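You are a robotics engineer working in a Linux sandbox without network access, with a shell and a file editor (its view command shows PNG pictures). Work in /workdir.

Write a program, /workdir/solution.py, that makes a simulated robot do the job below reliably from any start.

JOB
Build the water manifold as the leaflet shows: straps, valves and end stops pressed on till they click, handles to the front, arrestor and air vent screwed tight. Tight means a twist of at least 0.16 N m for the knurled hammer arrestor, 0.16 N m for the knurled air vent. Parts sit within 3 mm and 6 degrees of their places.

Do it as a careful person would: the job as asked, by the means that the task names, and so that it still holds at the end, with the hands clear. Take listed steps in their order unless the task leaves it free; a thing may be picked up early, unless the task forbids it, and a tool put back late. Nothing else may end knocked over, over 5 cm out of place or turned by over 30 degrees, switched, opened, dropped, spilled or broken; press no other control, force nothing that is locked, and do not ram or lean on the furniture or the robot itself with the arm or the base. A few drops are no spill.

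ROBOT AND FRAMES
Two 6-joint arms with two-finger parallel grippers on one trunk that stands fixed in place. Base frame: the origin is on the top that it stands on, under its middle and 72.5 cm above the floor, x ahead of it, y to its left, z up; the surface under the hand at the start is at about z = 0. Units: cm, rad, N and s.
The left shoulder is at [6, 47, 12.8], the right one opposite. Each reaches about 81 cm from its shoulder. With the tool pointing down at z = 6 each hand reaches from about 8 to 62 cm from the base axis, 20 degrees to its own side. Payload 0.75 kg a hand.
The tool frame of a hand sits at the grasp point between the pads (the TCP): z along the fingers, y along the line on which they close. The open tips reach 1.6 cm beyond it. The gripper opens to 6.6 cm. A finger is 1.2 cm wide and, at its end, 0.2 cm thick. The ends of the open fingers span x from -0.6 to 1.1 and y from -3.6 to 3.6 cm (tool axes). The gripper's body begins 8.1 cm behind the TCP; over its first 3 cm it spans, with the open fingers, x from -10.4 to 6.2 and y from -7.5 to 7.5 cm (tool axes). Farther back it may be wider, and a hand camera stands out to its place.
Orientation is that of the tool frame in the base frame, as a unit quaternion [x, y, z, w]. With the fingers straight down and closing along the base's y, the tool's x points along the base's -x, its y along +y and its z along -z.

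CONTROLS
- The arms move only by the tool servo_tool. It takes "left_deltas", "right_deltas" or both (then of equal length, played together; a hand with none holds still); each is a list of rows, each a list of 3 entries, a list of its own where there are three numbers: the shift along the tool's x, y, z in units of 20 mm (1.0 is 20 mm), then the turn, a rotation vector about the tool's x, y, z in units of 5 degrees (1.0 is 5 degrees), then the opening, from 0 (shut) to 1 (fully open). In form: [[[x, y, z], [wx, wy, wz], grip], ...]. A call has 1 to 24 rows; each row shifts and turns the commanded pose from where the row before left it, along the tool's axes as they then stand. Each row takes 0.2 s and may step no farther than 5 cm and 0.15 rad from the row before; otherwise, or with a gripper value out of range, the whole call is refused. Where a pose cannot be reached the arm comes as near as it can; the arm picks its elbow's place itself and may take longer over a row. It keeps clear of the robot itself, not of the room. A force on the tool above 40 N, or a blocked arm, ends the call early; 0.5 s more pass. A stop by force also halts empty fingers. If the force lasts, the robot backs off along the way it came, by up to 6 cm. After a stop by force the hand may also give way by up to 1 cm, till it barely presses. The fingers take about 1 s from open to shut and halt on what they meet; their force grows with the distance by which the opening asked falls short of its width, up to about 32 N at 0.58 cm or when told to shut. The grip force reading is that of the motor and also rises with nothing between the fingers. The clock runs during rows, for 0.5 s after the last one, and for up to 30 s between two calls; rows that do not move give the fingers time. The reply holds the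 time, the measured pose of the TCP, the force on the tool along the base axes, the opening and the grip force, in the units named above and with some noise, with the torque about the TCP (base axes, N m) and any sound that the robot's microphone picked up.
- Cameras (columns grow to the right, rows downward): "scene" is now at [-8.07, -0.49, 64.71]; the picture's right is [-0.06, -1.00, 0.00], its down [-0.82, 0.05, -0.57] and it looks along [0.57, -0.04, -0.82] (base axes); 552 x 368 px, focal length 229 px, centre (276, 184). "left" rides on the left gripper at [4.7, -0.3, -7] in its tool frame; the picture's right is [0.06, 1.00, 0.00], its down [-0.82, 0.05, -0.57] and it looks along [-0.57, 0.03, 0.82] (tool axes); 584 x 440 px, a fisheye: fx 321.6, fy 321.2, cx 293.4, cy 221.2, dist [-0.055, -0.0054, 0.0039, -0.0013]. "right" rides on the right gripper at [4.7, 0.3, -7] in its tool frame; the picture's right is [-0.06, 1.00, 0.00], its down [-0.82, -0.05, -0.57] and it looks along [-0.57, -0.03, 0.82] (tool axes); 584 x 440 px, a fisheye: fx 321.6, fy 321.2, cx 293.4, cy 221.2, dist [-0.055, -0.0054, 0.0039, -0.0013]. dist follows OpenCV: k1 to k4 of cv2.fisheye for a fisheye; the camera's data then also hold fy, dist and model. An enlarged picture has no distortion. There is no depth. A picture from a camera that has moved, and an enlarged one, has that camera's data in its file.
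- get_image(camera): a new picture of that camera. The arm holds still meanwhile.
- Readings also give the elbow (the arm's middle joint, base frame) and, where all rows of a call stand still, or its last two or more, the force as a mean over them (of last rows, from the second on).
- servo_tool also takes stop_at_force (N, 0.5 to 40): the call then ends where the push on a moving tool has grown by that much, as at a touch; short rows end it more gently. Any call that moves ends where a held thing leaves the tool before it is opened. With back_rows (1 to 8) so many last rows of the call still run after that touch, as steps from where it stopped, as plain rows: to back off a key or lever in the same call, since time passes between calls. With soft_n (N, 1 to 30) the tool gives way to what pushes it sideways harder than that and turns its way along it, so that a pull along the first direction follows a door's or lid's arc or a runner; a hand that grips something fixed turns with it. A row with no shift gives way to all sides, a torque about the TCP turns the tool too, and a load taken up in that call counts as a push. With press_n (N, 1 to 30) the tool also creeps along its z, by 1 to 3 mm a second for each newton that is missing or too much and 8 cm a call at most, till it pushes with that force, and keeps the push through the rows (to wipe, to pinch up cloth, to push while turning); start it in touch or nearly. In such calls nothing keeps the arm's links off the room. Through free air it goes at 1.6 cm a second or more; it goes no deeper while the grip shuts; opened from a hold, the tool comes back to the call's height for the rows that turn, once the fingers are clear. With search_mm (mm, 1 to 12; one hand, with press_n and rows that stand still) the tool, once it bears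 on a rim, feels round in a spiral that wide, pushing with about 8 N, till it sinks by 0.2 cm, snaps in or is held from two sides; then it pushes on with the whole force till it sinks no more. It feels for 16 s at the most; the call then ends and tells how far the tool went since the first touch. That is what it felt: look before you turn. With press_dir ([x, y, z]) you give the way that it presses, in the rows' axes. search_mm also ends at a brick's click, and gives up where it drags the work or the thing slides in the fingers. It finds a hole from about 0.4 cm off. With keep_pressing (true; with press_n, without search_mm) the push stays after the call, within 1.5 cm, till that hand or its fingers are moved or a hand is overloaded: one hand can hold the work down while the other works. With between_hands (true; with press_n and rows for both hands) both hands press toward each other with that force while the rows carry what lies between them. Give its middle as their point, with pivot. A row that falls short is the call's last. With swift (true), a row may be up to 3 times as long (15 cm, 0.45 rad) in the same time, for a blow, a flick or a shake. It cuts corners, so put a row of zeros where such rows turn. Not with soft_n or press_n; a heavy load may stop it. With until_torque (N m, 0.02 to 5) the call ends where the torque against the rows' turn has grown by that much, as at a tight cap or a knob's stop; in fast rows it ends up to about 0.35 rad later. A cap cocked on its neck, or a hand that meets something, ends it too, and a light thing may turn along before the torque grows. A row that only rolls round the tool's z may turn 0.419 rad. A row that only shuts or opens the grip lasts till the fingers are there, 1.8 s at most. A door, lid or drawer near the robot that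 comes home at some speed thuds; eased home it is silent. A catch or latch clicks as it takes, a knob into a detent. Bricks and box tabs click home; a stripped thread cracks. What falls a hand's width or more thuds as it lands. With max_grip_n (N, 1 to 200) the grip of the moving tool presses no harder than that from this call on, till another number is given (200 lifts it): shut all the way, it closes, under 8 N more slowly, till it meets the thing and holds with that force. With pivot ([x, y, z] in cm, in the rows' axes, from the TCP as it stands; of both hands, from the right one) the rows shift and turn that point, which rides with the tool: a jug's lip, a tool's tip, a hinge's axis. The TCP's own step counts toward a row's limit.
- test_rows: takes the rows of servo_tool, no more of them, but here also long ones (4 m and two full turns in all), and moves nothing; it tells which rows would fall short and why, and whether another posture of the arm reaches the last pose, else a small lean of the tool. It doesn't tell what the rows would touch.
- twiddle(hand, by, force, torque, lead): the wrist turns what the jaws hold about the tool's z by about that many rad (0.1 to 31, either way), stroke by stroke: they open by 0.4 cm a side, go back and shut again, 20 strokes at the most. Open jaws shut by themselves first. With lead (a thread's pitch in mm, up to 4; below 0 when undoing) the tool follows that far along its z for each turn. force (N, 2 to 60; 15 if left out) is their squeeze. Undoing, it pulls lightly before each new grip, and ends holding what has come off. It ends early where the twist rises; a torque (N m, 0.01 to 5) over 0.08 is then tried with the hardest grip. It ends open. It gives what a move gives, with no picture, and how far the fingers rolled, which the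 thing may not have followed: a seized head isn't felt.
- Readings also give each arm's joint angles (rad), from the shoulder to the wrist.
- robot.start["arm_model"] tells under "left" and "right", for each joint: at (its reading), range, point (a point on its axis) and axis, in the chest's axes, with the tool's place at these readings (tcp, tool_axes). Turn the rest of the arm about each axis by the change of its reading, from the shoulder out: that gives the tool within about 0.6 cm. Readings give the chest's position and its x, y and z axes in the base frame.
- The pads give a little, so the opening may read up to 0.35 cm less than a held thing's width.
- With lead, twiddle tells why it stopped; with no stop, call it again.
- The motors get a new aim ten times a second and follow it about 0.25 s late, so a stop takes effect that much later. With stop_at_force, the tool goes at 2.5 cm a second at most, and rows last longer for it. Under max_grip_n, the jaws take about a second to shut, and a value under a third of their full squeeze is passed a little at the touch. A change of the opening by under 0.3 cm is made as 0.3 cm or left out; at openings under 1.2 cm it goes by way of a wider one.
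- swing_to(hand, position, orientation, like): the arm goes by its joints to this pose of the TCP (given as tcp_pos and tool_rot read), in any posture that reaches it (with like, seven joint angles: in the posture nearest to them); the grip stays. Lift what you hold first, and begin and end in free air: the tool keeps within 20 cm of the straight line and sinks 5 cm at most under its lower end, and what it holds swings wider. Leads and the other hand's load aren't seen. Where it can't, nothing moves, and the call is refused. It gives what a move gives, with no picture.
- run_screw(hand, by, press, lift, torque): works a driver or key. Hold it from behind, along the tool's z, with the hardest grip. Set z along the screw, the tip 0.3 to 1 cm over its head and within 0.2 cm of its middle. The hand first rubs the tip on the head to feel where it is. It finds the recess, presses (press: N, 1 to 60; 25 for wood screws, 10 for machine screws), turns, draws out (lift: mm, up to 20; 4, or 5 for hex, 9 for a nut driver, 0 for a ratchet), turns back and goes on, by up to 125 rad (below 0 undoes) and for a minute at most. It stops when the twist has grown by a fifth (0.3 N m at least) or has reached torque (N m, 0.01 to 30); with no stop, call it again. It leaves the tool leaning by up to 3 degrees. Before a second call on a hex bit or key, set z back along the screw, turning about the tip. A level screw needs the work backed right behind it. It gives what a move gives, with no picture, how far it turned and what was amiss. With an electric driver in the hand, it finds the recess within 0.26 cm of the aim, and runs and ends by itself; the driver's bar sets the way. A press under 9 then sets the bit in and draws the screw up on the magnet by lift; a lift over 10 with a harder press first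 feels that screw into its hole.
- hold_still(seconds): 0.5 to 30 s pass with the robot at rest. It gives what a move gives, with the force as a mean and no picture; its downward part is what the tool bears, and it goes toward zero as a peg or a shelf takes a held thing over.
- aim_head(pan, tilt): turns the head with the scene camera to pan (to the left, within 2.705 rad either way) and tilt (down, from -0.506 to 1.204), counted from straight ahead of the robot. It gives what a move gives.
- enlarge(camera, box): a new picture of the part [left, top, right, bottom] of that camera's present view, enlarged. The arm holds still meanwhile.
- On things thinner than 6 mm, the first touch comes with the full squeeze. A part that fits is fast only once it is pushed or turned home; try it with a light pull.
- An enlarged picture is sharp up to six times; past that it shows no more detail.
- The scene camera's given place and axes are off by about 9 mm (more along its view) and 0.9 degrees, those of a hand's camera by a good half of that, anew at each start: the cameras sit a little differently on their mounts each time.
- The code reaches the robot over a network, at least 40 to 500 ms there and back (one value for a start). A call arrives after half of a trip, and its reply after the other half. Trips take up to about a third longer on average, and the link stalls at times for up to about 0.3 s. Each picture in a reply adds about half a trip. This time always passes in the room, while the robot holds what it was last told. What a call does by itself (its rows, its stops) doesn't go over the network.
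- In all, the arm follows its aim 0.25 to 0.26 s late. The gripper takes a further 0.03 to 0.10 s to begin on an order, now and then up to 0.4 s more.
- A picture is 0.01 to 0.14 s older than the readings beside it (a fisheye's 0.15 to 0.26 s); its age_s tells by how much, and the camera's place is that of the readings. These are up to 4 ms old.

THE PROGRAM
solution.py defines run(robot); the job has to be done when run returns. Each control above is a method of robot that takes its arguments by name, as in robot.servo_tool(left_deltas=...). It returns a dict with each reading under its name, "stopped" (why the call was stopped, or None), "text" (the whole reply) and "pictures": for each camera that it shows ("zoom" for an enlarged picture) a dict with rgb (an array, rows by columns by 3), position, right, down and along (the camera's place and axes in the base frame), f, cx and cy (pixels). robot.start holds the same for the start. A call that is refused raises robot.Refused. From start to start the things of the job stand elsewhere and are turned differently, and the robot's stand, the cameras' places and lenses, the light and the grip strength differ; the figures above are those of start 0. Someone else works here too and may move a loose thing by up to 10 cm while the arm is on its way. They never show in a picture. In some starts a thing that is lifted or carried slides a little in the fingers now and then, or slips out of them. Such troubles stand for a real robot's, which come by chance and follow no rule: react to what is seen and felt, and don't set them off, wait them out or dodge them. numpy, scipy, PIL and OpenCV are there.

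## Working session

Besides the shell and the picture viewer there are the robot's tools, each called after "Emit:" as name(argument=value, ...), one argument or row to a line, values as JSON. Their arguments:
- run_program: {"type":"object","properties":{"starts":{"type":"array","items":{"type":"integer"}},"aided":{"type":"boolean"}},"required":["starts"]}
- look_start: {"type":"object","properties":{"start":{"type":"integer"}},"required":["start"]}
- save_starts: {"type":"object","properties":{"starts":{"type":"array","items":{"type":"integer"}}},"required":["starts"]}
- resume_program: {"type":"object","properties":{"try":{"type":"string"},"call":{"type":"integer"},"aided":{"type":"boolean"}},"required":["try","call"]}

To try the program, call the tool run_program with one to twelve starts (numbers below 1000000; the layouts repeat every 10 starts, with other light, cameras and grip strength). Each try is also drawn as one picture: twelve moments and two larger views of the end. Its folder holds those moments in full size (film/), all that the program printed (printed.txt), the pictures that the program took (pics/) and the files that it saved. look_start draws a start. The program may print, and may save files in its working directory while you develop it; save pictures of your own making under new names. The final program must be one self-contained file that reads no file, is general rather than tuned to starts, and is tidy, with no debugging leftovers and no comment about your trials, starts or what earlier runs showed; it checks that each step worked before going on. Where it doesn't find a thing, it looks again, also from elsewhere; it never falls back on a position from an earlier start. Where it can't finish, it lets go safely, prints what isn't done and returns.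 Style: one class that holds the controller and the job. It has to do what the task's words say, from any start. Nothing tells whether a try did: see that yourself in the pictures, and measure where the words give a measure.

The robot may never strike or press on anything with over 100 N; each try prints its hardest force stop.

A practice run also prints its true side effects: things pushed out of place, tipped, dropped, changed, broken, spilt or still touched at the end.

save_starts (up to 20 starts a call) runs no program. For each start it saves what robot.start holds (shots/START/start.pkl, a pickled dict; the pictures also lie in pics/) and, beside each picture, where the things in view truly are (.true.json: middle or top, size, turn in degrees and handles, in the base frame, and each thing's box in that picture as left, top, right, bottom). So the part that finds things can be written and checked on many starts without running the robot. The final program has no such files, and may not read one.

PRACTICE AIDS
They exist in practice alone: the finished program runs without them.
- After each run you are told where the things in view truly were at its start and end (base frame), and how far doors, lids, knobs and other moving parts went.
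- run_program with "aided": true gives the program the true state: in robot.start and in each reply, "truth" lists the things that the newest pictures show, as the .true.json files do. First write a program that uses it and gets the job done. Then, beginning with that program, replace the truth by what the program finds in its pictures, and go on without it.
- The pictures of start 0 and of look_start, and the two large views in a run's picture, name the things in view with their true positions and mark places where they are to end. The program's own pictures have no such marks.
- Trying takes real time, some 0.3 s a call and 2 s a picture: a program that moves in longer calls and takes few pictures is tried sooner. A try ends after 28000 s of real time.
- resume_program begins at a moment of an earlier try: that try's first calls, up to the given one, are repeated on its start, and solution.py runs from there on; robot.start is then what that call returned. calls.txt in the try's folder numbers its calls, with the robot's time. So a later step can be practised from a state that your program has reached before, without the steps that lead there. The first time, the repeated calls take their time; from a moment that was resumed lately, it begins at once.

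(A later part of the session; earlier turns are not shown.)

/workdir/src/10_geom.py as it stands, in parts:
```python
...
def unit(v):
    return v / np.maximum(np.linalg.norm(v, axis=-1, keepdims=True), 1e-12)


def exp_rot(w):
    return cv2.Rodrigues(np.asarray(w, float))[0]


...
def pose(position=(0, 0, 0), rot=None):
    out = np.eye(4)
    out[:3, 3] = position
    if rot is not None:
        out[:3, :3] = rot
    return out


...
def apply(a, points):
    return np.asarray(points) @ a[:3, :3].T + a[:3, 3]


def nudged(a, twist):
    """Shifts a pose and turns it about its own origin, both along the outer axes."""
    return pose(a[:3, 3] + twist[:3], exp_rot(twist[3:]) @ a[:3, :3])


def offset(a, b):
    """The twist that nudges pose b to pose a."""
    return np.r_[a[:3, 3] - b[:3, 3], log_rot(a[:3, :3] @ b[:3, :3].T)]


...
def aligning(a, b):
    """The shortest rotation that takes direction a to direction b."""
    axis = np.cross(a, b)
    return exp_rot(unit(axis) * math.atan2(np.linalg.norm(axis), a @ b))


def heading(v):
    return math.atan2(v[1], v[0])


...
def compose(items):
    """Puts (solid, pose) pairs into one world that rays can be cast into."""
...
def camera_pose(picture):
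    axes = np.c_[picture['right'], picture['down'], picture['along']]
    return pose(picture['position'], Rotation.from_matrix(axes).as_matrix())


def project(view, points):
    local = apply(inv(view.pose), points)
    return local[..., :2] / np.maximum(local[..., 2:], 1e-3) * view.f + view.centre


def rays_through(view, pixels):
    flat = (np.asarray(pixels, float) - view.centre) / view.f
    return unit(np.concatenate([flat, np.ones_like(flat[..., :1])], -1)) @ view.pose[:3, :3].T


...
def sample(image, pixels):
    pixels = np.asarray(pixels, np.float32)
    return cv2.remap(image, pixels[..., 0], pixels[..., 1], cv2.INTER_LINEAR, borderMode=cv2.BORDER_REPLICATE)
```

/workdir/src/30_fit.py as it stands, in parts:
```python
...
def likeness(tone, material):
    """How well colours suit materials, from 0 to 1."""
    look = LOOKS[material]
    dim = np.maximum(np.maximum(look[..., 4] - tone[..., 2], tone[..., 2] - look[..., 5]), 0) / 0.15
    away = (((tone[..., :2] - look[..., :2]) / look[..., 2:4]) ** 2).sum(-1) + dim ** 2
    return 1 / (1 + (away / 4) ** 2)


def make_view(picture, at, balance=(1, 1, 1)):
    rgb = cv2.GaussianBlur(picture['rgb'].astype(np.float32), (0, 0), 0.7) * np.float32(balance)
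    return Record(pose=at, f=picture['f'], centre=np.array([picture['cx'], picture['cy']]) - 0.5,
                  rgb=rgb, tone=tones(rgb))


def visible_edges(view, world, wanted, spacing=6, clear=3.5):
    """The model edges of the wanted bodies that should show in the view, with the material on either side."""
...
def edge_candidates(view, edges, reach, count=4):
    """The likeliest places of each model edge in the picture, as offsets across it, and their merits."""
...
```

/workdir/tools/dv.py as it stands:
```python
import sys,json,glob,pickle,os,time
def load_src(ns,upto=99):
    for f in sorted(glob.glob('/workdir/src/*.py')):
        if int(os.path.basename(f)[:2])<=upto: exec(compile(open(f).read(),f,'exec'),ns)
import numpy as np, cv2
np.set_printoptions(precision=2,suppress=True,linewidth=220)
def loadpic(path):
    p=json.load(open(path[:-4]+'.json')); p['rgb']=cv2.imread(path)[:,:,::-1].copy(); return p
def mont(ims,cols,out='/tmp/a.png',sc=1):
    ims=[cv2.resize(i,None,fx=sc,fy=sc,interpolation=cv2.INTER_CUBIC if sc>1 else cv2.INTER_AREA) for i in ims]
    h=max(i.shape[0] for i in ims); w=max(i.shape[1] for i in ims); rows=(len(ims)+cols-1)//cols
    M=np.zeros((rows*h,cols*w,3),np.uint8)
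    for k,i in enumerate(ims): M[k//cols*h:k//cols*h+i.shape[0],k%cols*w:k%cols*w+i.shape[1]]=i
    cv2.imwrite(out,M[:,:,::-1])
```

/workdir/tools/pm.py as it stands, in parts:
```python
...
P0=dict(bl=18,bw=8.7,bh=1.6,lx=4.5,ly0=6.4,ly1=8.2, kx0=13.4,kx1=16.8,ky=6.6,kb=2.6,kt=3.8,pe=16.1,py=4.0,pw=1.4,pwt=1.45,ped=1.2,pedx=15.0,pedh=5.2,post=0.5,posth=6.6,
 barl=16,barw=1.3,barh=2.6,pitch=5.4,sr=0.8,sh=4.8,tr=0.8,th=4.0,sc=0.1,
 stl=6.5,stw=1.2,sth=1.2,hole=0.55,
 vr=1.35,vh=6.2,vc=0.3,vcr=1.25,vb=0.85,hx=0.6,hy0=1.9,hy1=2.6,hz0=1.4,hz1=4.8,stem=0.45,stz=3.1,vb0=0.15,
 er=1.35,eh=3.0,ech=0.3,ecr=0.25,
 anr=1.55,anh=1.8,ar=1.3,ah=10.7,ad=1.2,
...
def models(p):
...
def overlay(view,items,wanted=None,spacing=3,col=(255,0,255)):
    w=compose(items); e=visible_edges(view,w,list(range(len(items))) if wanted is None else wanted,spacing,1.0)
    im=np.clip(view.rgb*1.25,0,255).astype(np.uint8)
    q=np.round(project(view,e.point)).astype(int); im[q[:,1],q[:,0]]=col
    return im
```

View /tmp/a.png

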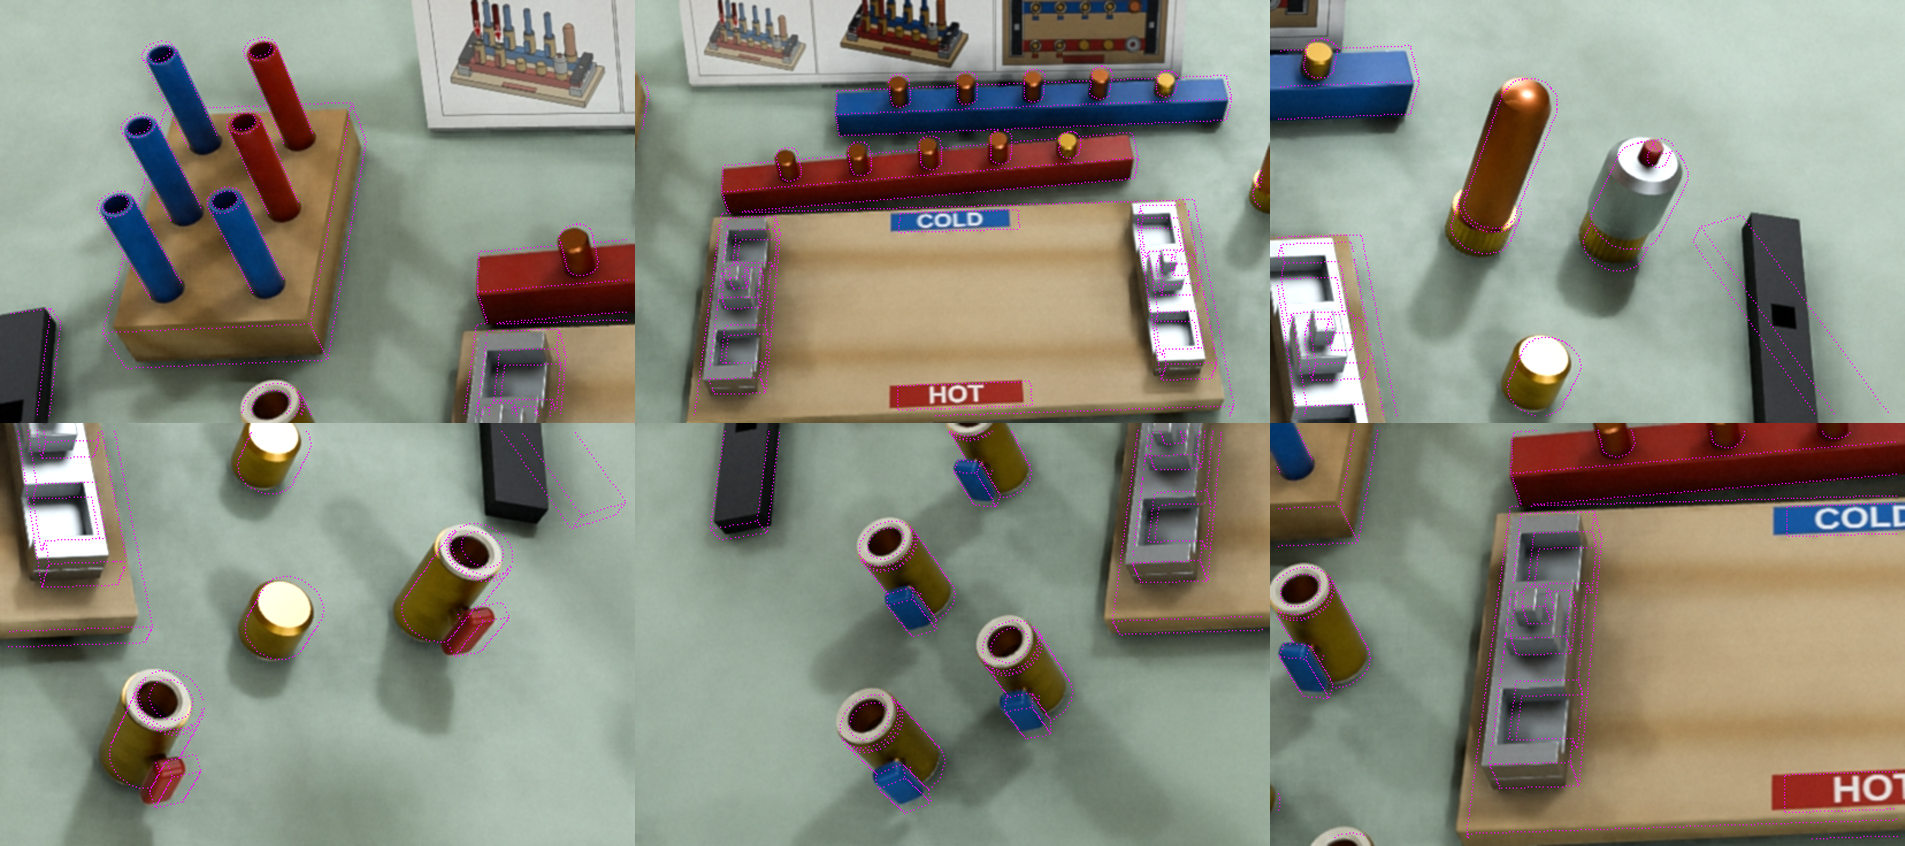

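```bash
cd /workdir; cat >> src/30_fit.py <<'EOF'


def edge_gradient(view, edges):
    """How many pixels each edge point moves across its edge per cm of shift."""
    local = apply(inv(view.pose), edges.point)
    flat = local[:, :2] / local[:, 2:]
    return np.c_[edges.across, -(edges.across * flat).sum(1)] * view.f / local[:, 2:] @ view.pose[:3, :3].T


def best_shift(view, edges, reach):
    """The shift in pixels that puts the most model edges between the right colours."""
    keep = np.flatnonzero(edges.sides[:, 0] != edges.sides[:, 1])
    keep = keep[::len(keep) // 400 + 1]
    if len(keep) < 8:
        return np.zeros(2)
    pixel, across, sides = project(view, edges.point[keep]), edges.across[keep], edges.sides[keep]
    steps = np.arange(-reach, reach + 1, 3)
    shifts = np.stack(np.meshgrid(steps, steps), -1).reshape(-1, 2)
    score = np.zeros(len(shifts))
    for material in np.unique(sides):
        like = likeness(view.tone, material)
        for side, sign in ((0, 1), (1, -1)):
            mine = sides[:, side] == material
            if mine.any():
                at, out = pixel[mine, None] + shifts, across[mine, None] * 3.5 * sign
                score += (sample(like, at - out) - sample(like, at + out)).sum(0)
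    return shifts[np.argmax(score * (1 - 0.15 * (shifts ** 2).sum(1) / reach ** 2))]


def soft_match(place, merit, predicted, blur):
    """Weighs each edge's candidates by merit and nearness: the pull on the edge and its weight."""
    gap = place - predicted[:, None]
    share = merit * np.exp(-0.5 * (gap / blur) ** 2)
    total = share.sum(1)
    return (share * gap).sum(1) / (total + 1e-12), total / (total + 0.15)
EOF
cat > tools/ba.py <<'EOF'
import scipy.sparse as sp
def local_coords(w,e):
    nb=len(w.blocks); isb=e.piece<nb
    V=w.blocks[e.piece[isb]][:,BLOCK_EDGES]; P=e.point[isb][:,None]
    a=V[:,:,1]-V[:,:,0]; t=np.clip(((P-V[:,:,0])*a).sum(2)/(a*a).sum(2),0,1)
    k=np.linalg.norm(V[:,:,0]+a*t[...,None]-P,axis=2).argmin(1); t=t[np.arange(len(k)),k]
    c=w.cones[e.piece[~isb]-nb]; d=e.point[~isb]-c[:,:3]; z=(d*c[:,3:6]).sum(1); u=unit(d-c[:,3:6]*z[:,None]); s=z/c[:,6]
    def f(w2):
        out=np.zeros_like(e.point); B=w2.blocks[e.piece[isb]]; i=np.arange(len(k))
        out[isb]=B[i,BLOCK_EDGES[k,0]]*(1-t[:,None])+B[i,BLOCK_EDGES[k,1]]*t[:,None]
        c=w2.cones[e.piece[~isb]-nb]; out[~isb]=c[:,:3]+c[:,3:6]*(c[:,6]*s)[:,None]+u*(c[:,7]+(c[:,8]-c[:,7])*s)[:,None]
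        return out
    return f
def bundle(views,B,P,free,reaches,bsig,Bprior=None,psig=0.3,models_=None,bias=False):
    # views: Record with .group, .prior ; B list of [kind,pose]
    mk=models_ or models
    G=max(v.group for v in views)+1; nB=len(B); n=6*G+6*nB+len(free); P00=dict(P); Bprior=Bprior or [b[1].copy() for b in B]
    for reach in reaches:
        M=mk(P); w=compose([(M[k],T) for k,T in B]); ws=[]
        for k in free:
            M2=mk({**P,k:P[k]+0.01}); ws.append(compose([(M2[q],T) for q,T in B]))
        Js=[];PL=[];ME=[];W=[];VI=[]
        for vi,v in enumerate(views):
            e=visible_edges(v,w,list(range(nB)),5)
            if len(e.point)==0: continue
            pl,me=edge_candidates(v,e,reach); a=edge_gradient(v,e); N=len(a); J=np.zeros((N,n))
            J[:,6*v.group:6*v.group+6]=-np.c_[a,np.cross(e.point-v.pose[:3,3],a)]
            o=np.array([b[1][:3,3] for b in B])[e.owner]
            J[np.arange(N)[:,None],6*G+6*e.owner[:,None]+np.arange(6)]=np.c_[a,np.cross(e.point-o,a)]
            f=local_coords(w,e); p0=f(w)
            for j,w2 in enumerate(ws): J[:,6*G+6*nB+j]=((f(w2)-p0)*a).sum(1)/0.01
            Js.append(sp.csr_matrix(J));PL.append(pl);ME.append(me);W.append(e.weight);VI+=[vi]*N
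        J=sp.vstack(Js).tocsr();PL=np.concatenate(PL);ME=np.concatenate(ME);W=np.concatenate(W);VI=np.array(VI)
        sig=np.r_[np.tile([1.5]*3+[0.08]*3,G),np.concatenate(bsig),[psig]*len(free)]; x0=np.zeros(n)
        for v in views: x0[6*v.group:6*v.group+6]=offset(v.prior,v.pose)
        for i in range(nB): x0[6*G+6*i:6*G+6*i+6]=offset(Bprior[i],B[i][1])
        x0[6*G+6*nB:]=[P00[k]-P[k] for k in free]
        x=np.zeros(n)
        for blur in np.geomspace(reach/2,max(1.0,reach/6),8):
            pull,wt=soft_match(PL,ME,J@x,blur); wt=wt*W/(2+blur)**2
            H=(J.T@J.multiply(wt[:,None])).toarray()+np.diag(sig**-2.0)
            x+=np.linalg.solve(H,J.T@(wt*pull)+(x0-x)/sig**2)
        for v in views: v.pose=nudged(v.pose,x[6*v.group:6*v.group+6])
        for i in range(nB): B[i][1]=nudged(B[i][1],x[6*G+6*i:6*G+6*i+6])
        for j,k in enumerate(free): P[k]+=x[6*G+6*nB+j]
        pull,wt=soft_match(PL,ME,J@x,1.5)
        print('reach',reach,'N',len(W),'match',round(wt.mean(),3),'rms',round(np.sqrt((wt*pull**2).sum()/wt.sum()),2))
    sd=np.sqrt(np.diag(np.linalg.inv(H)))[6*G+6*nB:]
    return np.bincount(VI,wt)/np.maximum(np.bincount(VI),1),dict(zip(free,sd))
def coarse(v,w,wanted,reach):
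    e=visible_edges(v,w,wanted,6); s=best_shift(v,e,reach); c=project(v,e.point).mean(0)
    v.pose=pose(v.pose[:3,3],aligning(rays_through(v,c+s),rays_through(v,c))@v.pose[:3,:3]); return s
EOF
cat > /tmp/ba1.py <<'EOF'
import sys; sys.path.insert(0,'/workdir/tools')
from dv import *
load_src(globals(),30); exec(open('tools/pm.py').read()); exec(open('tools/ba.py').read())
B=[list(b) for b in pickle.load(open('/tmp/B0.pkl','rb'))]; B[-2][1]=flat(34.4,-38.7,-103); B[0][1]=flat(32.1,0.1,-91)
P=dict(P0); views=[]
for n in (8,9,10,11,12,13,14):
    p=loadpic(f'runs/002_start0/pics/{n:03d}_zoom.png'); v=make_view(p,camera_pose(p)); v.prior=v.pose; v.group=0; v.name=f's{n}'
    v.pose=nudged(v.pose,np.array([1.0,1.0,0,0,0,0.008])); views.append(v)
known=lambda k,i: k.endswith(('bar','pipe')) or k=='arrestor' or i==17
bsig=[np.array([0.03,0.03,1e-4,1e-6,1e-6,0.006]) if known(k,i) else np.array([1,1,1e-4,1e-6,1e-6,0.2]) for i,(k,T) in enumerate(B)]
Bp=[b[1].copy() for b in B]
bundle(views,B,P,[],[14,10,6],bsig,Bp)
free=[k for k in P if k not in('barl','vh','pl','eh','ah','sh','hole')]
bundle(views,B,P,free,[8,5,4],bsig,Bp,psig=0.15)
print(offset(views[0].pose,views[0].prior))
M=models(P); w=compose([(M[k],T) for k,T in B]); g=1; hv=[]
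for f in sorted(glob.glob('runs/006_start0/pics/*zoom.png'))+sorted(glob.glob('runs/005_start0/pics/*zoom.png'))[4:10]:
    p=loadpic(f); v=make_view(p,camera_pose(p)); v.prior=v.pose; v.group=g; g+=1; v.name=f[5:8]+'/'+f[-12:-9]
    s=coarse(v,w,list(range(len(B))),90); hv.append(v)
views+=hv
fix=[np.full(6,1e-6)]*len(B)
q,_=bundle(views,B,P,[],[30,20,12,8],fix)
print([(v.name,round(x,2)) for v,x in zip(views,q.tolist())])
pickle.dump((views,B,P,Bp,bsig),open('/tmp/ba1.pkl','wb'))
M=models(P); mont([overlay(v,[(M[k],T) for k,T in B],spacing=2) for v in hv],7,sc=0.48)
EOF
time python3 /tmp/ba1.py
```

```text
reach 14 N 6720 match 0.697 rms 1.15
reach 10 N 6718 match 0.722 rms 1.1
reach 6 N 6710 match 0.721 rms 1.05
reach 8 N 6713 match 0.793 rms 0.49
reach 5 N 6462 match 0.801 rms 0.45
reach 4 N 6670 match 0.797 rms 0.46
[ 0.54  0.16  0.22  0.01 -0.    0.01]
reach 30 N 38670 match 0.56 rms 1.08
reach 20 N 38846 match 0.621 rms 0.98
reach 12 N 38740 match 0.635 rms 0.9
reach 8 N 38765 match 0.639 rms 0.87
[('s8', 0.78), ('s9', 0.8), ('s10', 0.81), ('s11', 0.8), ('s12', 0.82), ('s13', 0.79), ('s14', 0.8), ('006/003', 0.6), ('006/006', 0.56), ('006/008', 0.59), ('006/010', 0.66), ('006/013', 0.73), ('006/015', 0.67), ('006/017', 0.64), ('006/020', 0.6), ('006/022', 0.64), ('006/024', 0.67), ('006/027', 0.52), ('006/029', 0.69), ('006/033', 0.59), ('006/035', 0.53), ('006/038', 0.63), ('006/040', 0.61), ('006/042', 0.47), ('006/045', 0.66), ('006/047', 0.63), ('006/050', 0.6), ('006/052', 0.68), ('006/054', 0.6), ('006/057', 0.69), ('006/059', 0.64), ('006/061', 0.63), ('005/013', 0.57), ('005/018', 0.51), ('005/022', 0.59), ('005/027', 0.56), ('005/031', 0.54), ('005/036', 0.59)]
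real	0m25.130s
user	0m37.834s
sys	0m1.670s
```

View /tmp/a.png

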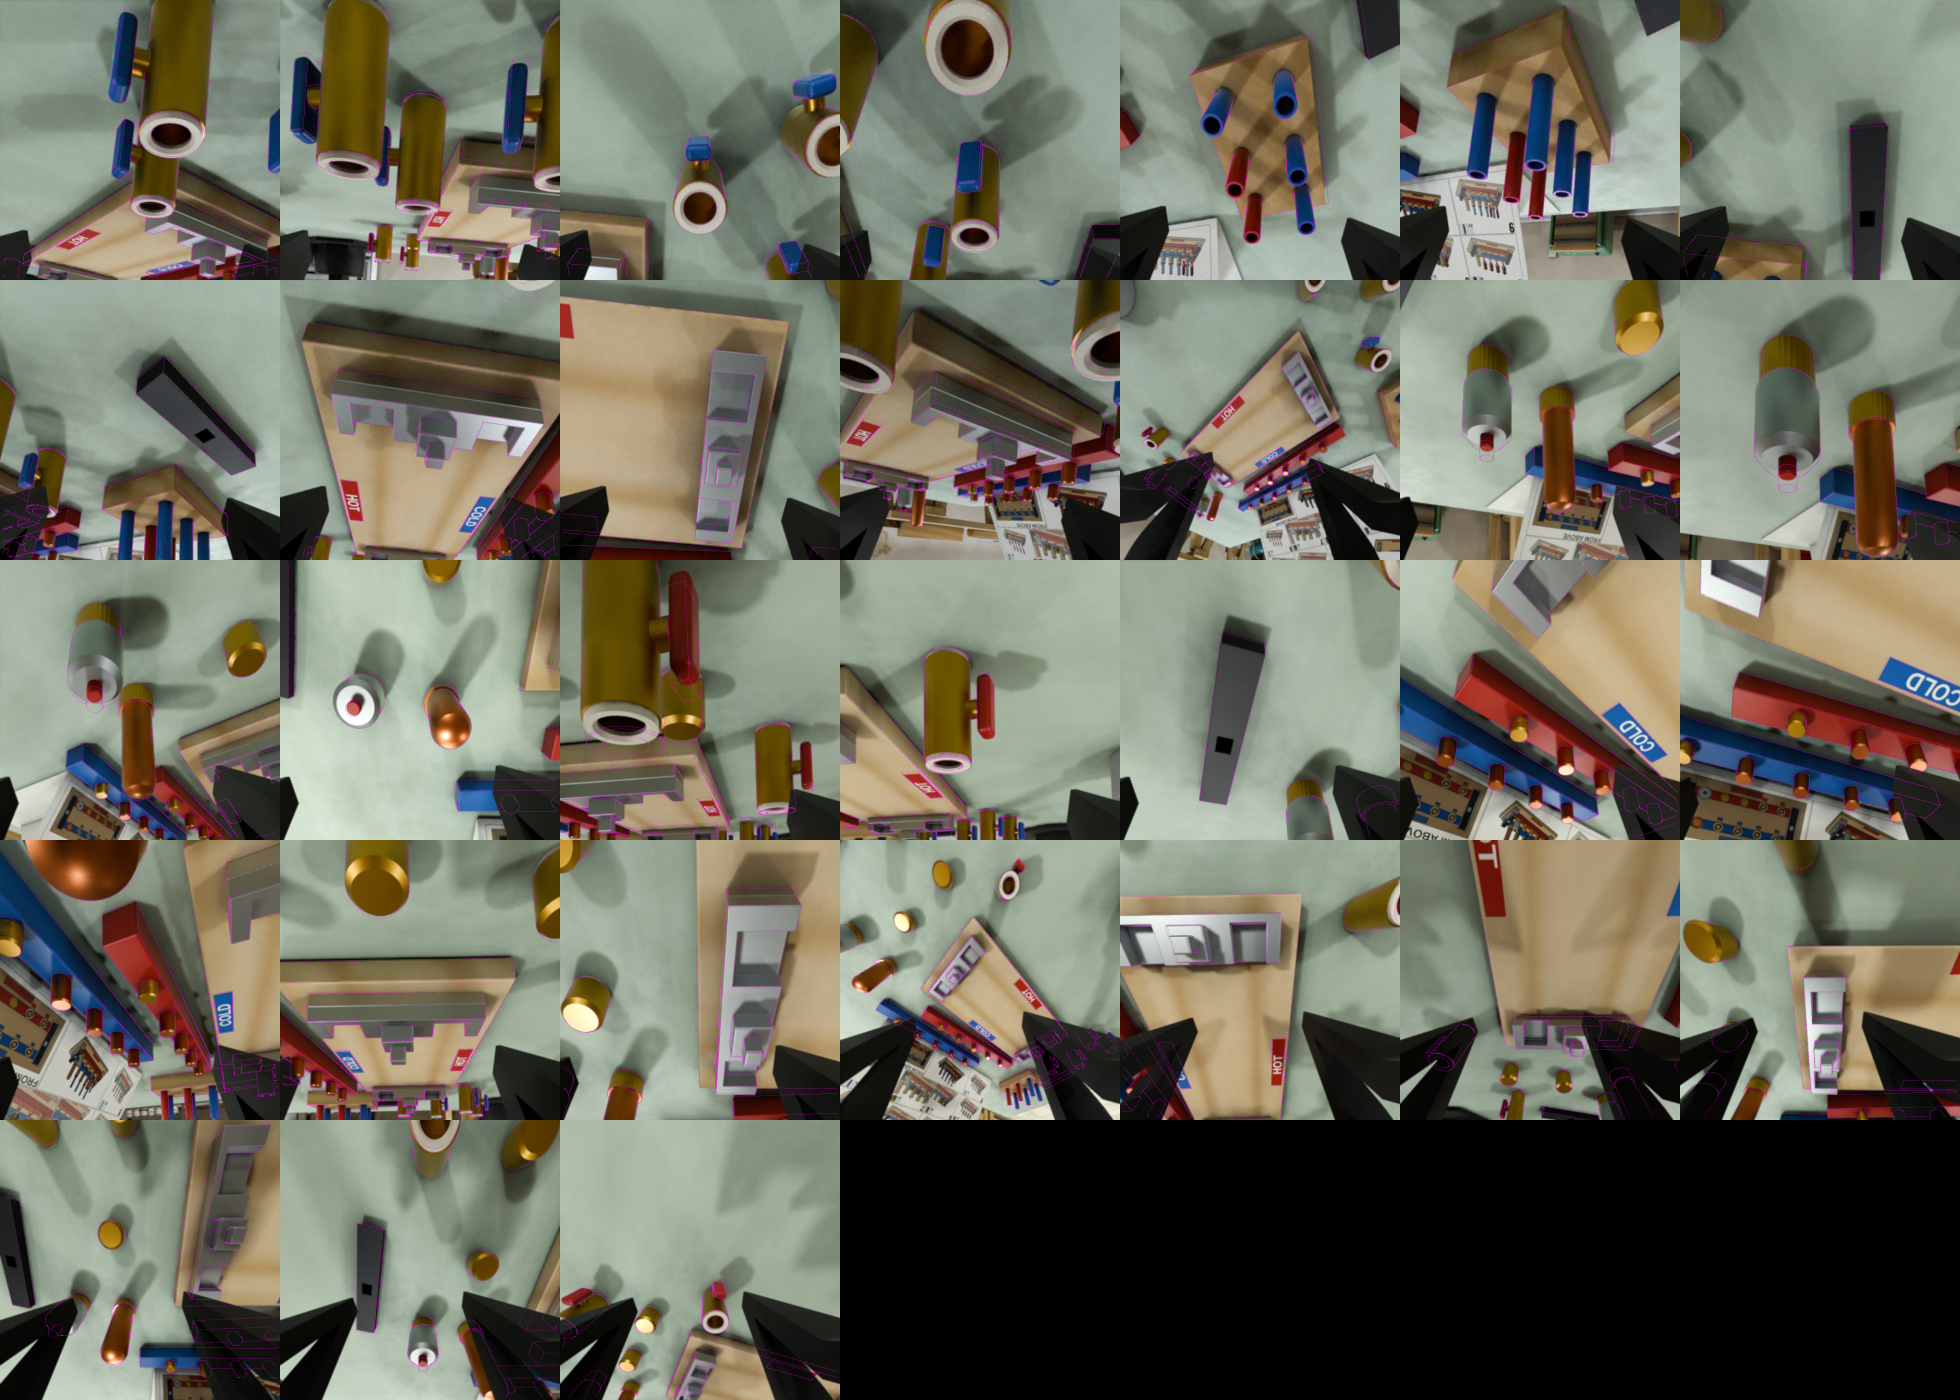

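```bash
cd /workdir; cat > /tmp/ba2.py <<'EOF'
import sys; sys.path.insert(0,'/workdir/tools')
from dv import *
load_src(globals(),30); exec(open('tools/pm.py').read()); exec(open('tools/ba.py').read())
views,B,P,Bp,bsig=pickle.load(open('/tmp/ba1.pkl','rb'))
P.update(wh=5.8,wth=6.3,wch=7.1)
free=[k for k in P if k not in('barl','pl','hole')]
q,sd=bundle(views,B,P,free,[16,12,8,6,4,4],bsig,Bp,psig=0.15)
print(' '.join(f'{k}={P[k]:.3f}({sd.get(k,0)*100:.0f})' for k in P))
for (k,T),T0 in zip(B,Bp): print(k,T[:3,3].round(2),round(heading(T[:3,0])/DEG,1),end='; ')
print()
for v in views[6:]: o=offset(v.pose,v.prior); print(v.name,o[:3],o[3:]/DEG,end=' | ')
pickle.dump((views,B,P,Bp,bsig),open('/tmp/ba2.pkl','wb'))
M=models(P); mont([overlay(v,[(M[k],T) for k,T in B],spacing=4) for v in views if v.name in('006/003','006/022','006/035','006/052','006/059','005/013')],3,sc=1.1)
EOF
time python3 /tmp/ba2.py
```

```text
reach 16 N 38751 match 0.679 rms 0.75
reach 12 N 38551 match 0.691 rms 0.7
reach 8 N 38643 match 0.695 rms 0.68
reach 6 N 38749 match 0.695 rms 0.67
reach 4 N 38797 match 0.695 rms 0.66
reach 4 N 38713 match 0.695 rms 0.66
bl=18.003(1) bw=8.479(1) bh=1.788(1) lx=4.476(2) ly0=6.477(1) ly1=8.152(1) kx0=13.452(1) kx1=16.615(1) ky=6.601(1) kb=2.767(2) kt=3.996(1) pe=16.105(1) py=4.209(1) pw=1.392(1) pwt=1.372(1) ped=1.121(1) pedx=14.832(1) pedh=5.405(2) post=0.517(1) posth=6.689(2) barl=16.000(0) barw=1.267(1) barh=2.449(1) pitch=5.411(1) sr=0.757(1) sh=4.682(3) tr=0.766(1) th=3.887(4) sc=0.089(3) stl=6.358(2) stw=1.185(1) sth=1.350(2) hole=0.550(0) vr=1.337(0) vh=5.899(1) vc=0.162(1) vcr=1.267(0) vb=0.799(0) hx=0.573(1) hy0=1.957(1) hy1=2.635(1) hz0=1.454(2) hz1=4.506(2) stem=0.491(1) stz=2.970(2) vb0=0.107(2) er=1.325(1) eh=2.858(4) ech=0.335(5) ecr=0.279(4) anr=1.595(1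) anh=1.765(2) ar=1.328(1) ah=10.741(3) ad=1.168(4) wnr=1.589(1) wnh=1.926(2) wr=1.779(1) wh=5.724(3) wtr=1.375(3) wth=6.221(3) wcr=0.485(1) wch=7.126(3) wlo=0.474(5) pr=0.764(0) pi=0.574(1) pl=9.000(0) rx=4.703(1) ry=7.202(2) rh=2.955(2)
board [32.05  0.01  0.  ] -90.1; blue bar [51.16 -7.02  0.  ] -90.1; red bar [44.47  1.5  -0.  ] -86.7; rack [48.02 30.23 -0.  ] -89.9; blue pipe [42.99 32.7   0.4 ] -90.0; blue pipe [48.   32.72  0.4 ] -90.0; blue pipe [53.   32.74  0.4 ] -90.0; blue pipe [43.01 27.71  0.4 ] -90.0; red pipe [48.01 27.72  0.4 ] -90.0; red pipe [53.01 27.75  0.4 ] -90.0; blue valve [20.64 21.32 -0.  ] -81.9; blue valve [26.28 28.04 -0.  ] -76.0; blue valve [17.27 27.   -0.  ] -68.2; blue valve [33.68 25.07  0.  ] -98.1; red valve [ 17.79 -16.9   -0.  ] -81.3; red valve [ 23.79 -31.34   0.  ] -83.8; arrestor [ 41.71 -25.2   -0.  ] -0.0; stop [ 23.26 -24.12  -0.  ] 0.0; stop [ 32.11 -25.73   0.  ] 0.0; vent [ 40.94 -32.    -0.  ] -0.0; strap [ 34.76 -38.51  -0.  ] -104.3; strap [37.04 39.6  -0.  ] -79.8; 
s14 [0.37 0.13 0.04] [ 0.28 -0.37  0.85] | 006/003 [-0.92  0.59  0.25] [-2.72  2.47  1.74] | 006/006 [ 0.12  1.08 -0.04] [-1.53  0.07  2.85] | 006/008 [-0.76 -0.06  0.8 ] [-2.18  1.17  2.03] | 006/010 [-1.3  -0.24  0.32] [-1.75  2.15  2.15] | 006/013 [-0.84  0.19  0.53] [-2.4  -0.44  1.8 ] | 006/015 [-0.68  0.31  0.44] [-2.59 -0.31  2.33] | 006/017 [-0.68 -0.15  0.52] [-2.62 -1.01  1.91] | 006/020 [-0.53  0.38  0.25] [-2.13 -1.16  2.33] | 006/022 [-0.29  1.14  0.39] [-2.87  0.61  3.12] | 006/024 [-0.48  0.09  0.92] [-2.47  1.32  1.45] | 006/027 [-0.54  0.72  0.09] [-2.81  1.33  2.13] | 006/029 [-0.62  0.64  0.58] [-2.51  0.93  1.17] | 006/033 [ 0.19  0.66 -0.18] [-1.7  -0.65  2.28] | 006/035 [ 0.23  0.74 -0.08] [-1.35 -0.7   2.73] | 006/038 [-0.25  0.57 -0.32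] [-0.04 -1.31  2.71] | 006/040 [ 0.11  0.41 -0.34] [0.9  0.53 3.3 ] | 006/042 [-0.07  0.48  0.06] [ 0.47 -2.37  2.51] | 006/045 [-0.34  0.58 -0.01] [ 0.32 -1.65  2.56] | 006/047 [ 0.22  0.52 -0.45] [-0.33  0.1   2.96] | 006/050 [-0.08  0.29 -0.33] [-0.96 -0.41  2.65] | 006/052 [ 0.2   0.41 -0.33] [-0.57  0.72  3.11] | 006/054 [-0.14  0.58 -0.21] [ 0.16 -1.97  2.68] | 006/057 [-0.04  0.49 -0.07] [ 0.87 -2.33  2.2 ] | 006/059 [ 0.37  0.49 -0.33] [-1.02  0.74  2.5 ] | 006/061 [-0.16  0.24 -0.39] [-0.16  0.35  3.  ] | 005/013 [-0.36  0.07 -0.37] [0.18 1.13 2.96] | 005/018 [ 0.65 -0.08 -0.43] [-0.07  0.78  2.96] | 005/022 [ 0.23  0.53 -0.37] [0.14 0.72 2.88] | 005/027 [ 0.25  0.47 -0.36] [0.35 0.83 2.99] | 005/031 [ 0.25  0.48 -0.33] [0.55 0.71 3.01] | 005/036 [-0.02  0.55 -0.25] [0.02 0.97 2.95] | 
real	0m16.758s
user	0m26.921s
sys	0m1.412s
```

View /tmp/a.png

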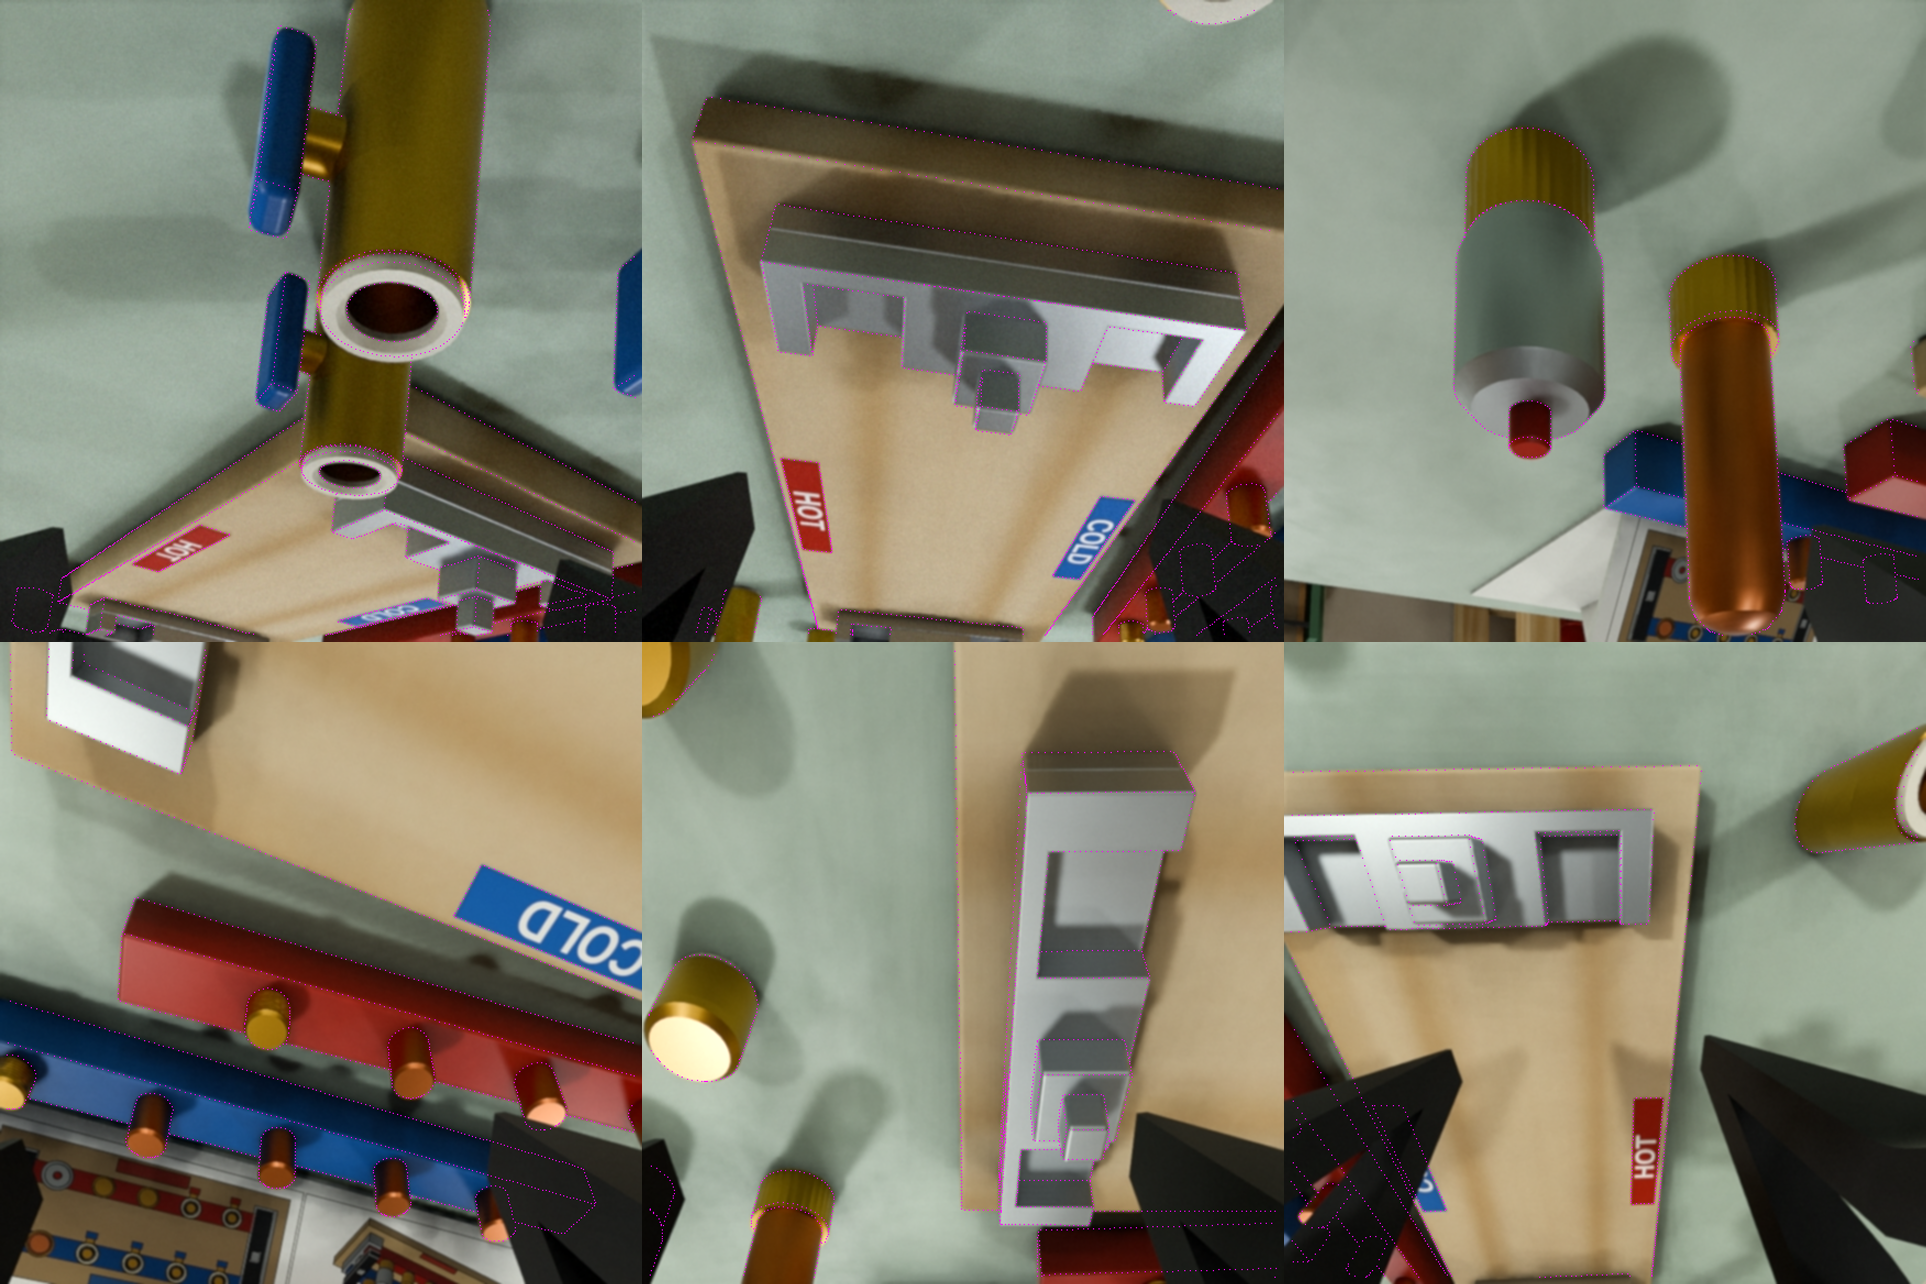

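```bash
cd /workdir; cat > src/40_arm.py <<'EOF'


# ---------------------------------------------------------------- arm kinematics

JOINTS = [0, 1, 3, 4, 5, 6]


def make_chain(model, chest):
    """The six joints' axes in the base frame, as they stand at the readings `at`."""
    return Record(at=np.array(model['at'])[JOINTS], range=np.array(model['range'])[JOINTS],
                  point=np.array(model['point'])[JOINTS] + chest, axis=unit(np.array(model['axis'])[JOINTS]),
                  tool=pose(np.array(model['tcp']) + chest,
                            Rotation.from_matrix(np.transpose(model['tool_axes'])).as_matrix()))


def forward(chain, q):
    """The tool's pose, its Jacobian and the joints' places."""
    rot, shift = np.eye(3), np.zeros(3)
    points, axes = np.empty((6, 3)), np.empty((6, 3))
    for j in range(6):
        points[j], axes[j] = rot @ chain.point[j] + shift, rot @ chain.axis[j]
        rot = rot @ exp_rot(chain.axis[j] * (q[j] - chain.at[j]))
        shift = points[j] - rot @ chain.point[j]
    tool = pose(shift, rot) @ chain.tool
    return tool, np.c_[np.cross(axes, tool[:3, 3] - points), axes].T, points
EOF
cat > /tmp/k1.py <<'EOF'
import sys; sys.path.insert(0,'/workdir/tools')
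from dv import *
load_src(globals(),40)
views,B,P,Bp,bsig=pickle.load(open('/tmp/ba2.pkl','rb'))
hv=[v for v in views if '/' in v.name]
L=pickle.load(open('runs/006_start0/log.pkl','rb')); logs=L['log']+[l for l in pickle.load(open('runs/005_start0/log.pkl','rb'))['log'] if l['box']][4:10]
print(len(hv),len(logs))
for h in ('left','right'):
    ch=make_chain(L['model'][h],np.array([0,0,12.8]))
    t0,_,pts=forward(ch,np.zeros(6)); print(h,pts,t0)
    A=[];b=[];info=[]
    for v,l in zip(hv,logs):
        if l['cam']!=h: continue
        q=np.array(l['r'][h+'_joint angles'])[JOINTS]; T,J,pts=forward(ch,q)
        Tr=pose(l['r'][h+'_tcp_pos'],Rotation.from_quat(l['r'][h+'_tool_rot']).as_matrix())
        C=v.prior; mount=inv(Tr)@C
        Jc=J.copy(); Jc[:3]+=np.cross(J[3:].T,C[:3,3]-T[:3,3]).T
        Mt=np.zeros((6,6)); Mt[:3,:3]=Mt[3:,3:]=T[:3,:3]
        d=offset(v.pose,C); dq=np.linalg.solve(Jc,d)
        com=apply(T,[-1,0,-10.]); lever=np.array([np.cross(com-pts[j],-Z)@J[3:,j] for j in range(6)])
        print(v.name,'q',q,'dq',dq/DEG,'lev',lever.round(0),'fkerr',np.abs(offset(Tr,T)[:3]).max().round(2))
        A.append(np.c_[Jc,Mt,Jc*lever/30]);b.append(d)
    W=np.array([1/0.1]*3+[1/0.005]*3); A=np.array(A)*W[:,None]; b=np.array(b)*W
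    sig=np.r_[[0.04]*6,[0.4]*3,[0.007]*3,[0.02]*6]
    x=np.linalg.lstsq(np.r_[A.reshape(-1,18),np.diag(1/sig)],np.r_[b.ravel(),np.zeros(18)],rcond=None)[0]
    print('dq0',x[:6]/DEG,'mount',x[6:9],x[9:12]/DEG,'flex',x[12:]/DEG); r=(b-A@x)/W; r[:,3:]/=DEG; print('res rms',r.std(0)); print(mount.round(3))
EOF
python3 /tmp/k1.py
```

```text
31 31
left [[ 6.   47.    8.  ]
 [ 6.   47.   12.8 ]
 [11.96 47.   42.81]
 [11.96 47.   62.81]
 [11.96 47.   72.8 ]
 [11.96 47.   83.28]] [[ 1.    0.   -0.   11.94]
 [-0.    1.    0.   47.  ]
 [ 0.   -0.    1.   92.78]
 [ 0.    0.    0.    1.  ]]
006/003 q [ 1.19 -1.06  2.82 -0.18  0.62  0.25] dq [ 0.73 -4.65  0.75  1.82  2.58  2.33] lev [ 0. 14. 37.  1.  7. -0.] fkerr 0.0
006/006 q [-0.08 -0.49  2.78  1.03  1.24 -2.2 ] dq [-5.93  0.16  0.52 -0.14  2.58 -2.27] lev [ 0. 13. 22. -7. -5.  0.] fkerr 0.02
006/008 q [ 1.04 -0.15  2.04  0.01  1.27  1.04] dq [ 0.24 -1.86  0.54  2.25  0.01  1.57] lev [ 0. 30. 29.  1.  0. -0.] fkerr 0.03
006/010 q [ 1.33 -0.45  2.42 -0.56  1.12  1.57] dq [ 2.14 -0.98 -0.13  2.77  1.5   2.82] lev [ 0. 21. 29.  5. -0. -0.] fkerr 0.03
006/013 q [ 0.4   0.07  1.52 -0.01  1.41  0.05] dq [-0.63 -2.28  1.77  1.87 -0.81  1.17] lev [ 0. 40. 32.  0.  2. -0.] fkerr 0.03
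006/015 q [ 0.16 -0.54  2.47  0.52  0.54 -0.72] dq [-1.76 -2.47  1.01  2.45  0.81  0.12] lev [ 0. 25. 35. -3.  6.  0.] fkerr 0.06
006/017 q [ 0.37 -0.14  2.07  0.01  1.24  0.37] dq [-0.45 -2.39  1.3   2.22 -0.81  0.69] lev [ 0. 30. 29.  0.  1. -0.] fkerr 0.02
006/020 q [-0.13 -0.76  2.64  0.56  0.91 -1.11] dq [-4.19 -2.31  0.77  2.91  1.89 -2.18] lev [ 0. 17. 33. -5.  3.  0.] fkerr 0.01
006/022 q [ 0.59 -0.12  2.09  0.53  0.94 -1.23] dq [-2.64 -2.5   2.15  3.36 -0.32 -1.15] lev [ 0. 33. 31. -4.  2.  0.] fkerr 0.04
006/024 q [0.93 0.23 1.5  0.   1.43 0.93] dq [-0.42 -1.65  0.81  2.58 -0.34  0.62] lev [ 0. 43. 30.  1.  0. -0.] fkerr 0.05
006/027 q [ 0.68 -0.54  2.79 -1.49 -0.3   1.27] dq [-2.45 -2.8   1.97  1.27 -2.14  0.91] lev [ 0. 21. 31. -2.  3.  0.] fkerr 0.03
006/029 q [ 1.1   0.13  1.26 -0.05  1.62  0.31] dq [-0.38 -2.48  2.09  1.85 -1.34  1.22] lev [ 0. 42. 32.  1.  2. -0.] fkerr 0.04
dq0 [-0.96 -0.91  1.32  2.36 -0.79  0.57] mount [ 0.68 -0.06 -0.63] [ 0.1  -0.38 -0.02] flex [-0.    0.31 -0.96  1.32  0.43  0.01]
res rms [0.11 0.12 0.12 0.24 0.35 0.28]
[[ 0.06 -0.81 -0.58  4.73]
 [ 1.    0.05  0.03 -0.31]
 [ 0.   -0.58  0.82 -6.97]
 [ 0.    0.    0.    1.  ]]
right [[  6.   -47.     8.  ]
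 [  6.   -47.    12.8 ]
 [ 11.95 -47.    42.8 ]
 [ 11.95 -47.    62.81]
 [ 11.94 -47.    72.81]
 [ 11.95 -47.    83.28]] [[  1.    -0.    -0.    11.93]
 [  0.     1.    -0.   -47.  ]
 [  0.     0.     1.    92.78]
 [  0.     0.     0.     1.  ]]
006/033 q [ 0.41 -0.72  2.58  0.16  0.52 -0.22] dq [ 3.08  1.4  -0.38 -3.44 -1.14  2.23] lev [ 0. 21. 36. -1.  7.  0.] fkerr 0.03
006/035 q [ 0.26 -0.59  2.59  0.48  0.43 -0.65] dq [ 2.71  1.14 -0.51 -1.52 -1.13  0.19] lev [ 0. 23. 35. -2.  6. -0.] fkerr 0.02
006/038 q [ 0.1  -0.28  2.1   0.48  1.06 -1.12] dq [ 1.29 -0.61  1.2   0.62 -1.07 -2.35] lev [ 0. 30. 32. -5.  2.  0.] fkerr 0.02
006/040 q [0.48 0.15 1.41 0.01 1.6  0.48] dq [ 0.46  0.88 -0.45  0.98 -0.38 -2.83] lev [ 0. 41. 31.  0.  1. -0.] fkerr 0.03
006/042 q [-0.16 -0.56  2.77  0.97  1.17 -2.07] dq [ 1.33 -0.85  0.52  0.99  0.1  -2.63] lev [ 0. 13. 24. -7. -4.  0.] fkerr 0.02
006/045 q [ 0.63 -0.87  2.85  0.95  0.71 -1.37] dq [ 4.18  0.01  0.14  0.36 -2.41 -0.49] lev [ 0. 14. 34. -5.  2. -0.] fkerr 0.03
006/047 q [ 0.55 -0.49  2.43 -0.22  0.93  0.64] dq [ 1.17  1.57 -0.15  0.12 -1.48 -1.63] lev [ 0. 23. 32.  2.  3. -0.] fkerr 0.02
006/050 q [0.78 0.02 1.83 0.   0.8  0.  ] dq [ 0.66  0.64 -0.17  0.12 -0.08 -2.3 ] lev [ 0. 41. 34. -0.  6.  0.] fkerr 0.05
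006/052 q [ 0.92  0.26  1.42 -0.19  1.2   0.61] dq [ 0.06  1.42 -1.42  1.14  0.28 -3.4 ] lev [ 0. 47. 33.  2.  3. -0.] fkerr 0.04
006/054 q [ 0.35  0.05  1.98  0.86  0.79 -1.4 ] dq [ 0.95 -0.01  0.59  1.51 -0.61 -3.89] lev [ 0. 39. 32. -5.  1.  0.] fkerr 0.09
006/057 q [ 0.2  -0.16  2.34  0.93  1.03 -1.9 ] dq [ 0.84 -0.33  0.65  1.36 -0.6  -3.53] lev [ 0. 27. 26. -6. -3.  0.] fkerr 0.08
006/059 q [ 1.1  -0.05  1.99 -0.34  1.09  1.24] dq [-0.25  1.88 -1.5   0.64 -0.07 -3.14] lev [ 0. 34. 30.  4.  1. -0.] fkerr 0.04
006/061 q [ 1.04 -0.03  1.45 -0.05  1.57  0.25] dq [ 0.56  0.37  0.35  0.58 -0.52 -2.35] lev [ 0. 37. 32.  1.  2. -0.] fkerr 0.04
005/013 q [ 1.03  0.29  1.57 -0.    1.31 -0.53] dq [ 0.45 -0.05  0.82  1.04 -0.34 -2.81] lev [ 0. 44. 29. -0.  1.  0.] fkerr 0.03
005/018 q [1.03 0.29 1.57 0.   1.3  2.6 ] dq [-1.26  1.13 -0.86  0.56  0.19 -4.38] lev [ 0. 42. 28.  0. -1. -0.] fkerr 0.05
005/022 q [0.96 0.17 1.82 0.   1.18 0.95] dq [ 0.16  1.79 -1.6   0.64  0.13 -2.99] lev [ 0. 39. 28.  1.  0. -0.] fkerr 0.03
005/027 q [0.68 0.14 1.71 0.   1.33 0.68] dq [ 0.36  1.6  -1.28  0.71  0.13 -2.83] lev [ 0. 39. 29.  1.  0. -0.] fkerr 0.02
005/031 q [ 0.48 -0.09  2.07  0.    1.19  0.48] dq [ 0.66  1.51 -0.85  0.83 -0.27 -2.68] lev [ 0. 31. 28.  0.  1. -0.] fkerr 0.04
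005/036 q [ 1.25 -0.15  2.14 -0.    1.18  0.9 ] dq [ 0.27  1.7  -1.09  0.94 -0.33 -3.05] lev [ 0. 29. 28.  1.  0. -0.] fkerr 0.04
dq0 [-0.38  0.27 -1.    0.69  0.74 -3.43] mount [-0.08  0.73  0.52] [-0.21 -0.12 -0.16] flex [ 0.   -0.03  0.44  0.38  0.1  -0.  ]
res rms [0.06 0.07 0.05 0.15 0.22 0.19]
[[-0.06 -0.82 -0.57  4.75]
 [ 1.   -0.05 -0.03  0.35]
 [ 0.   -0.57  0.82 -6.92]
 [ 0.    0.    0.    1.  ]]
```

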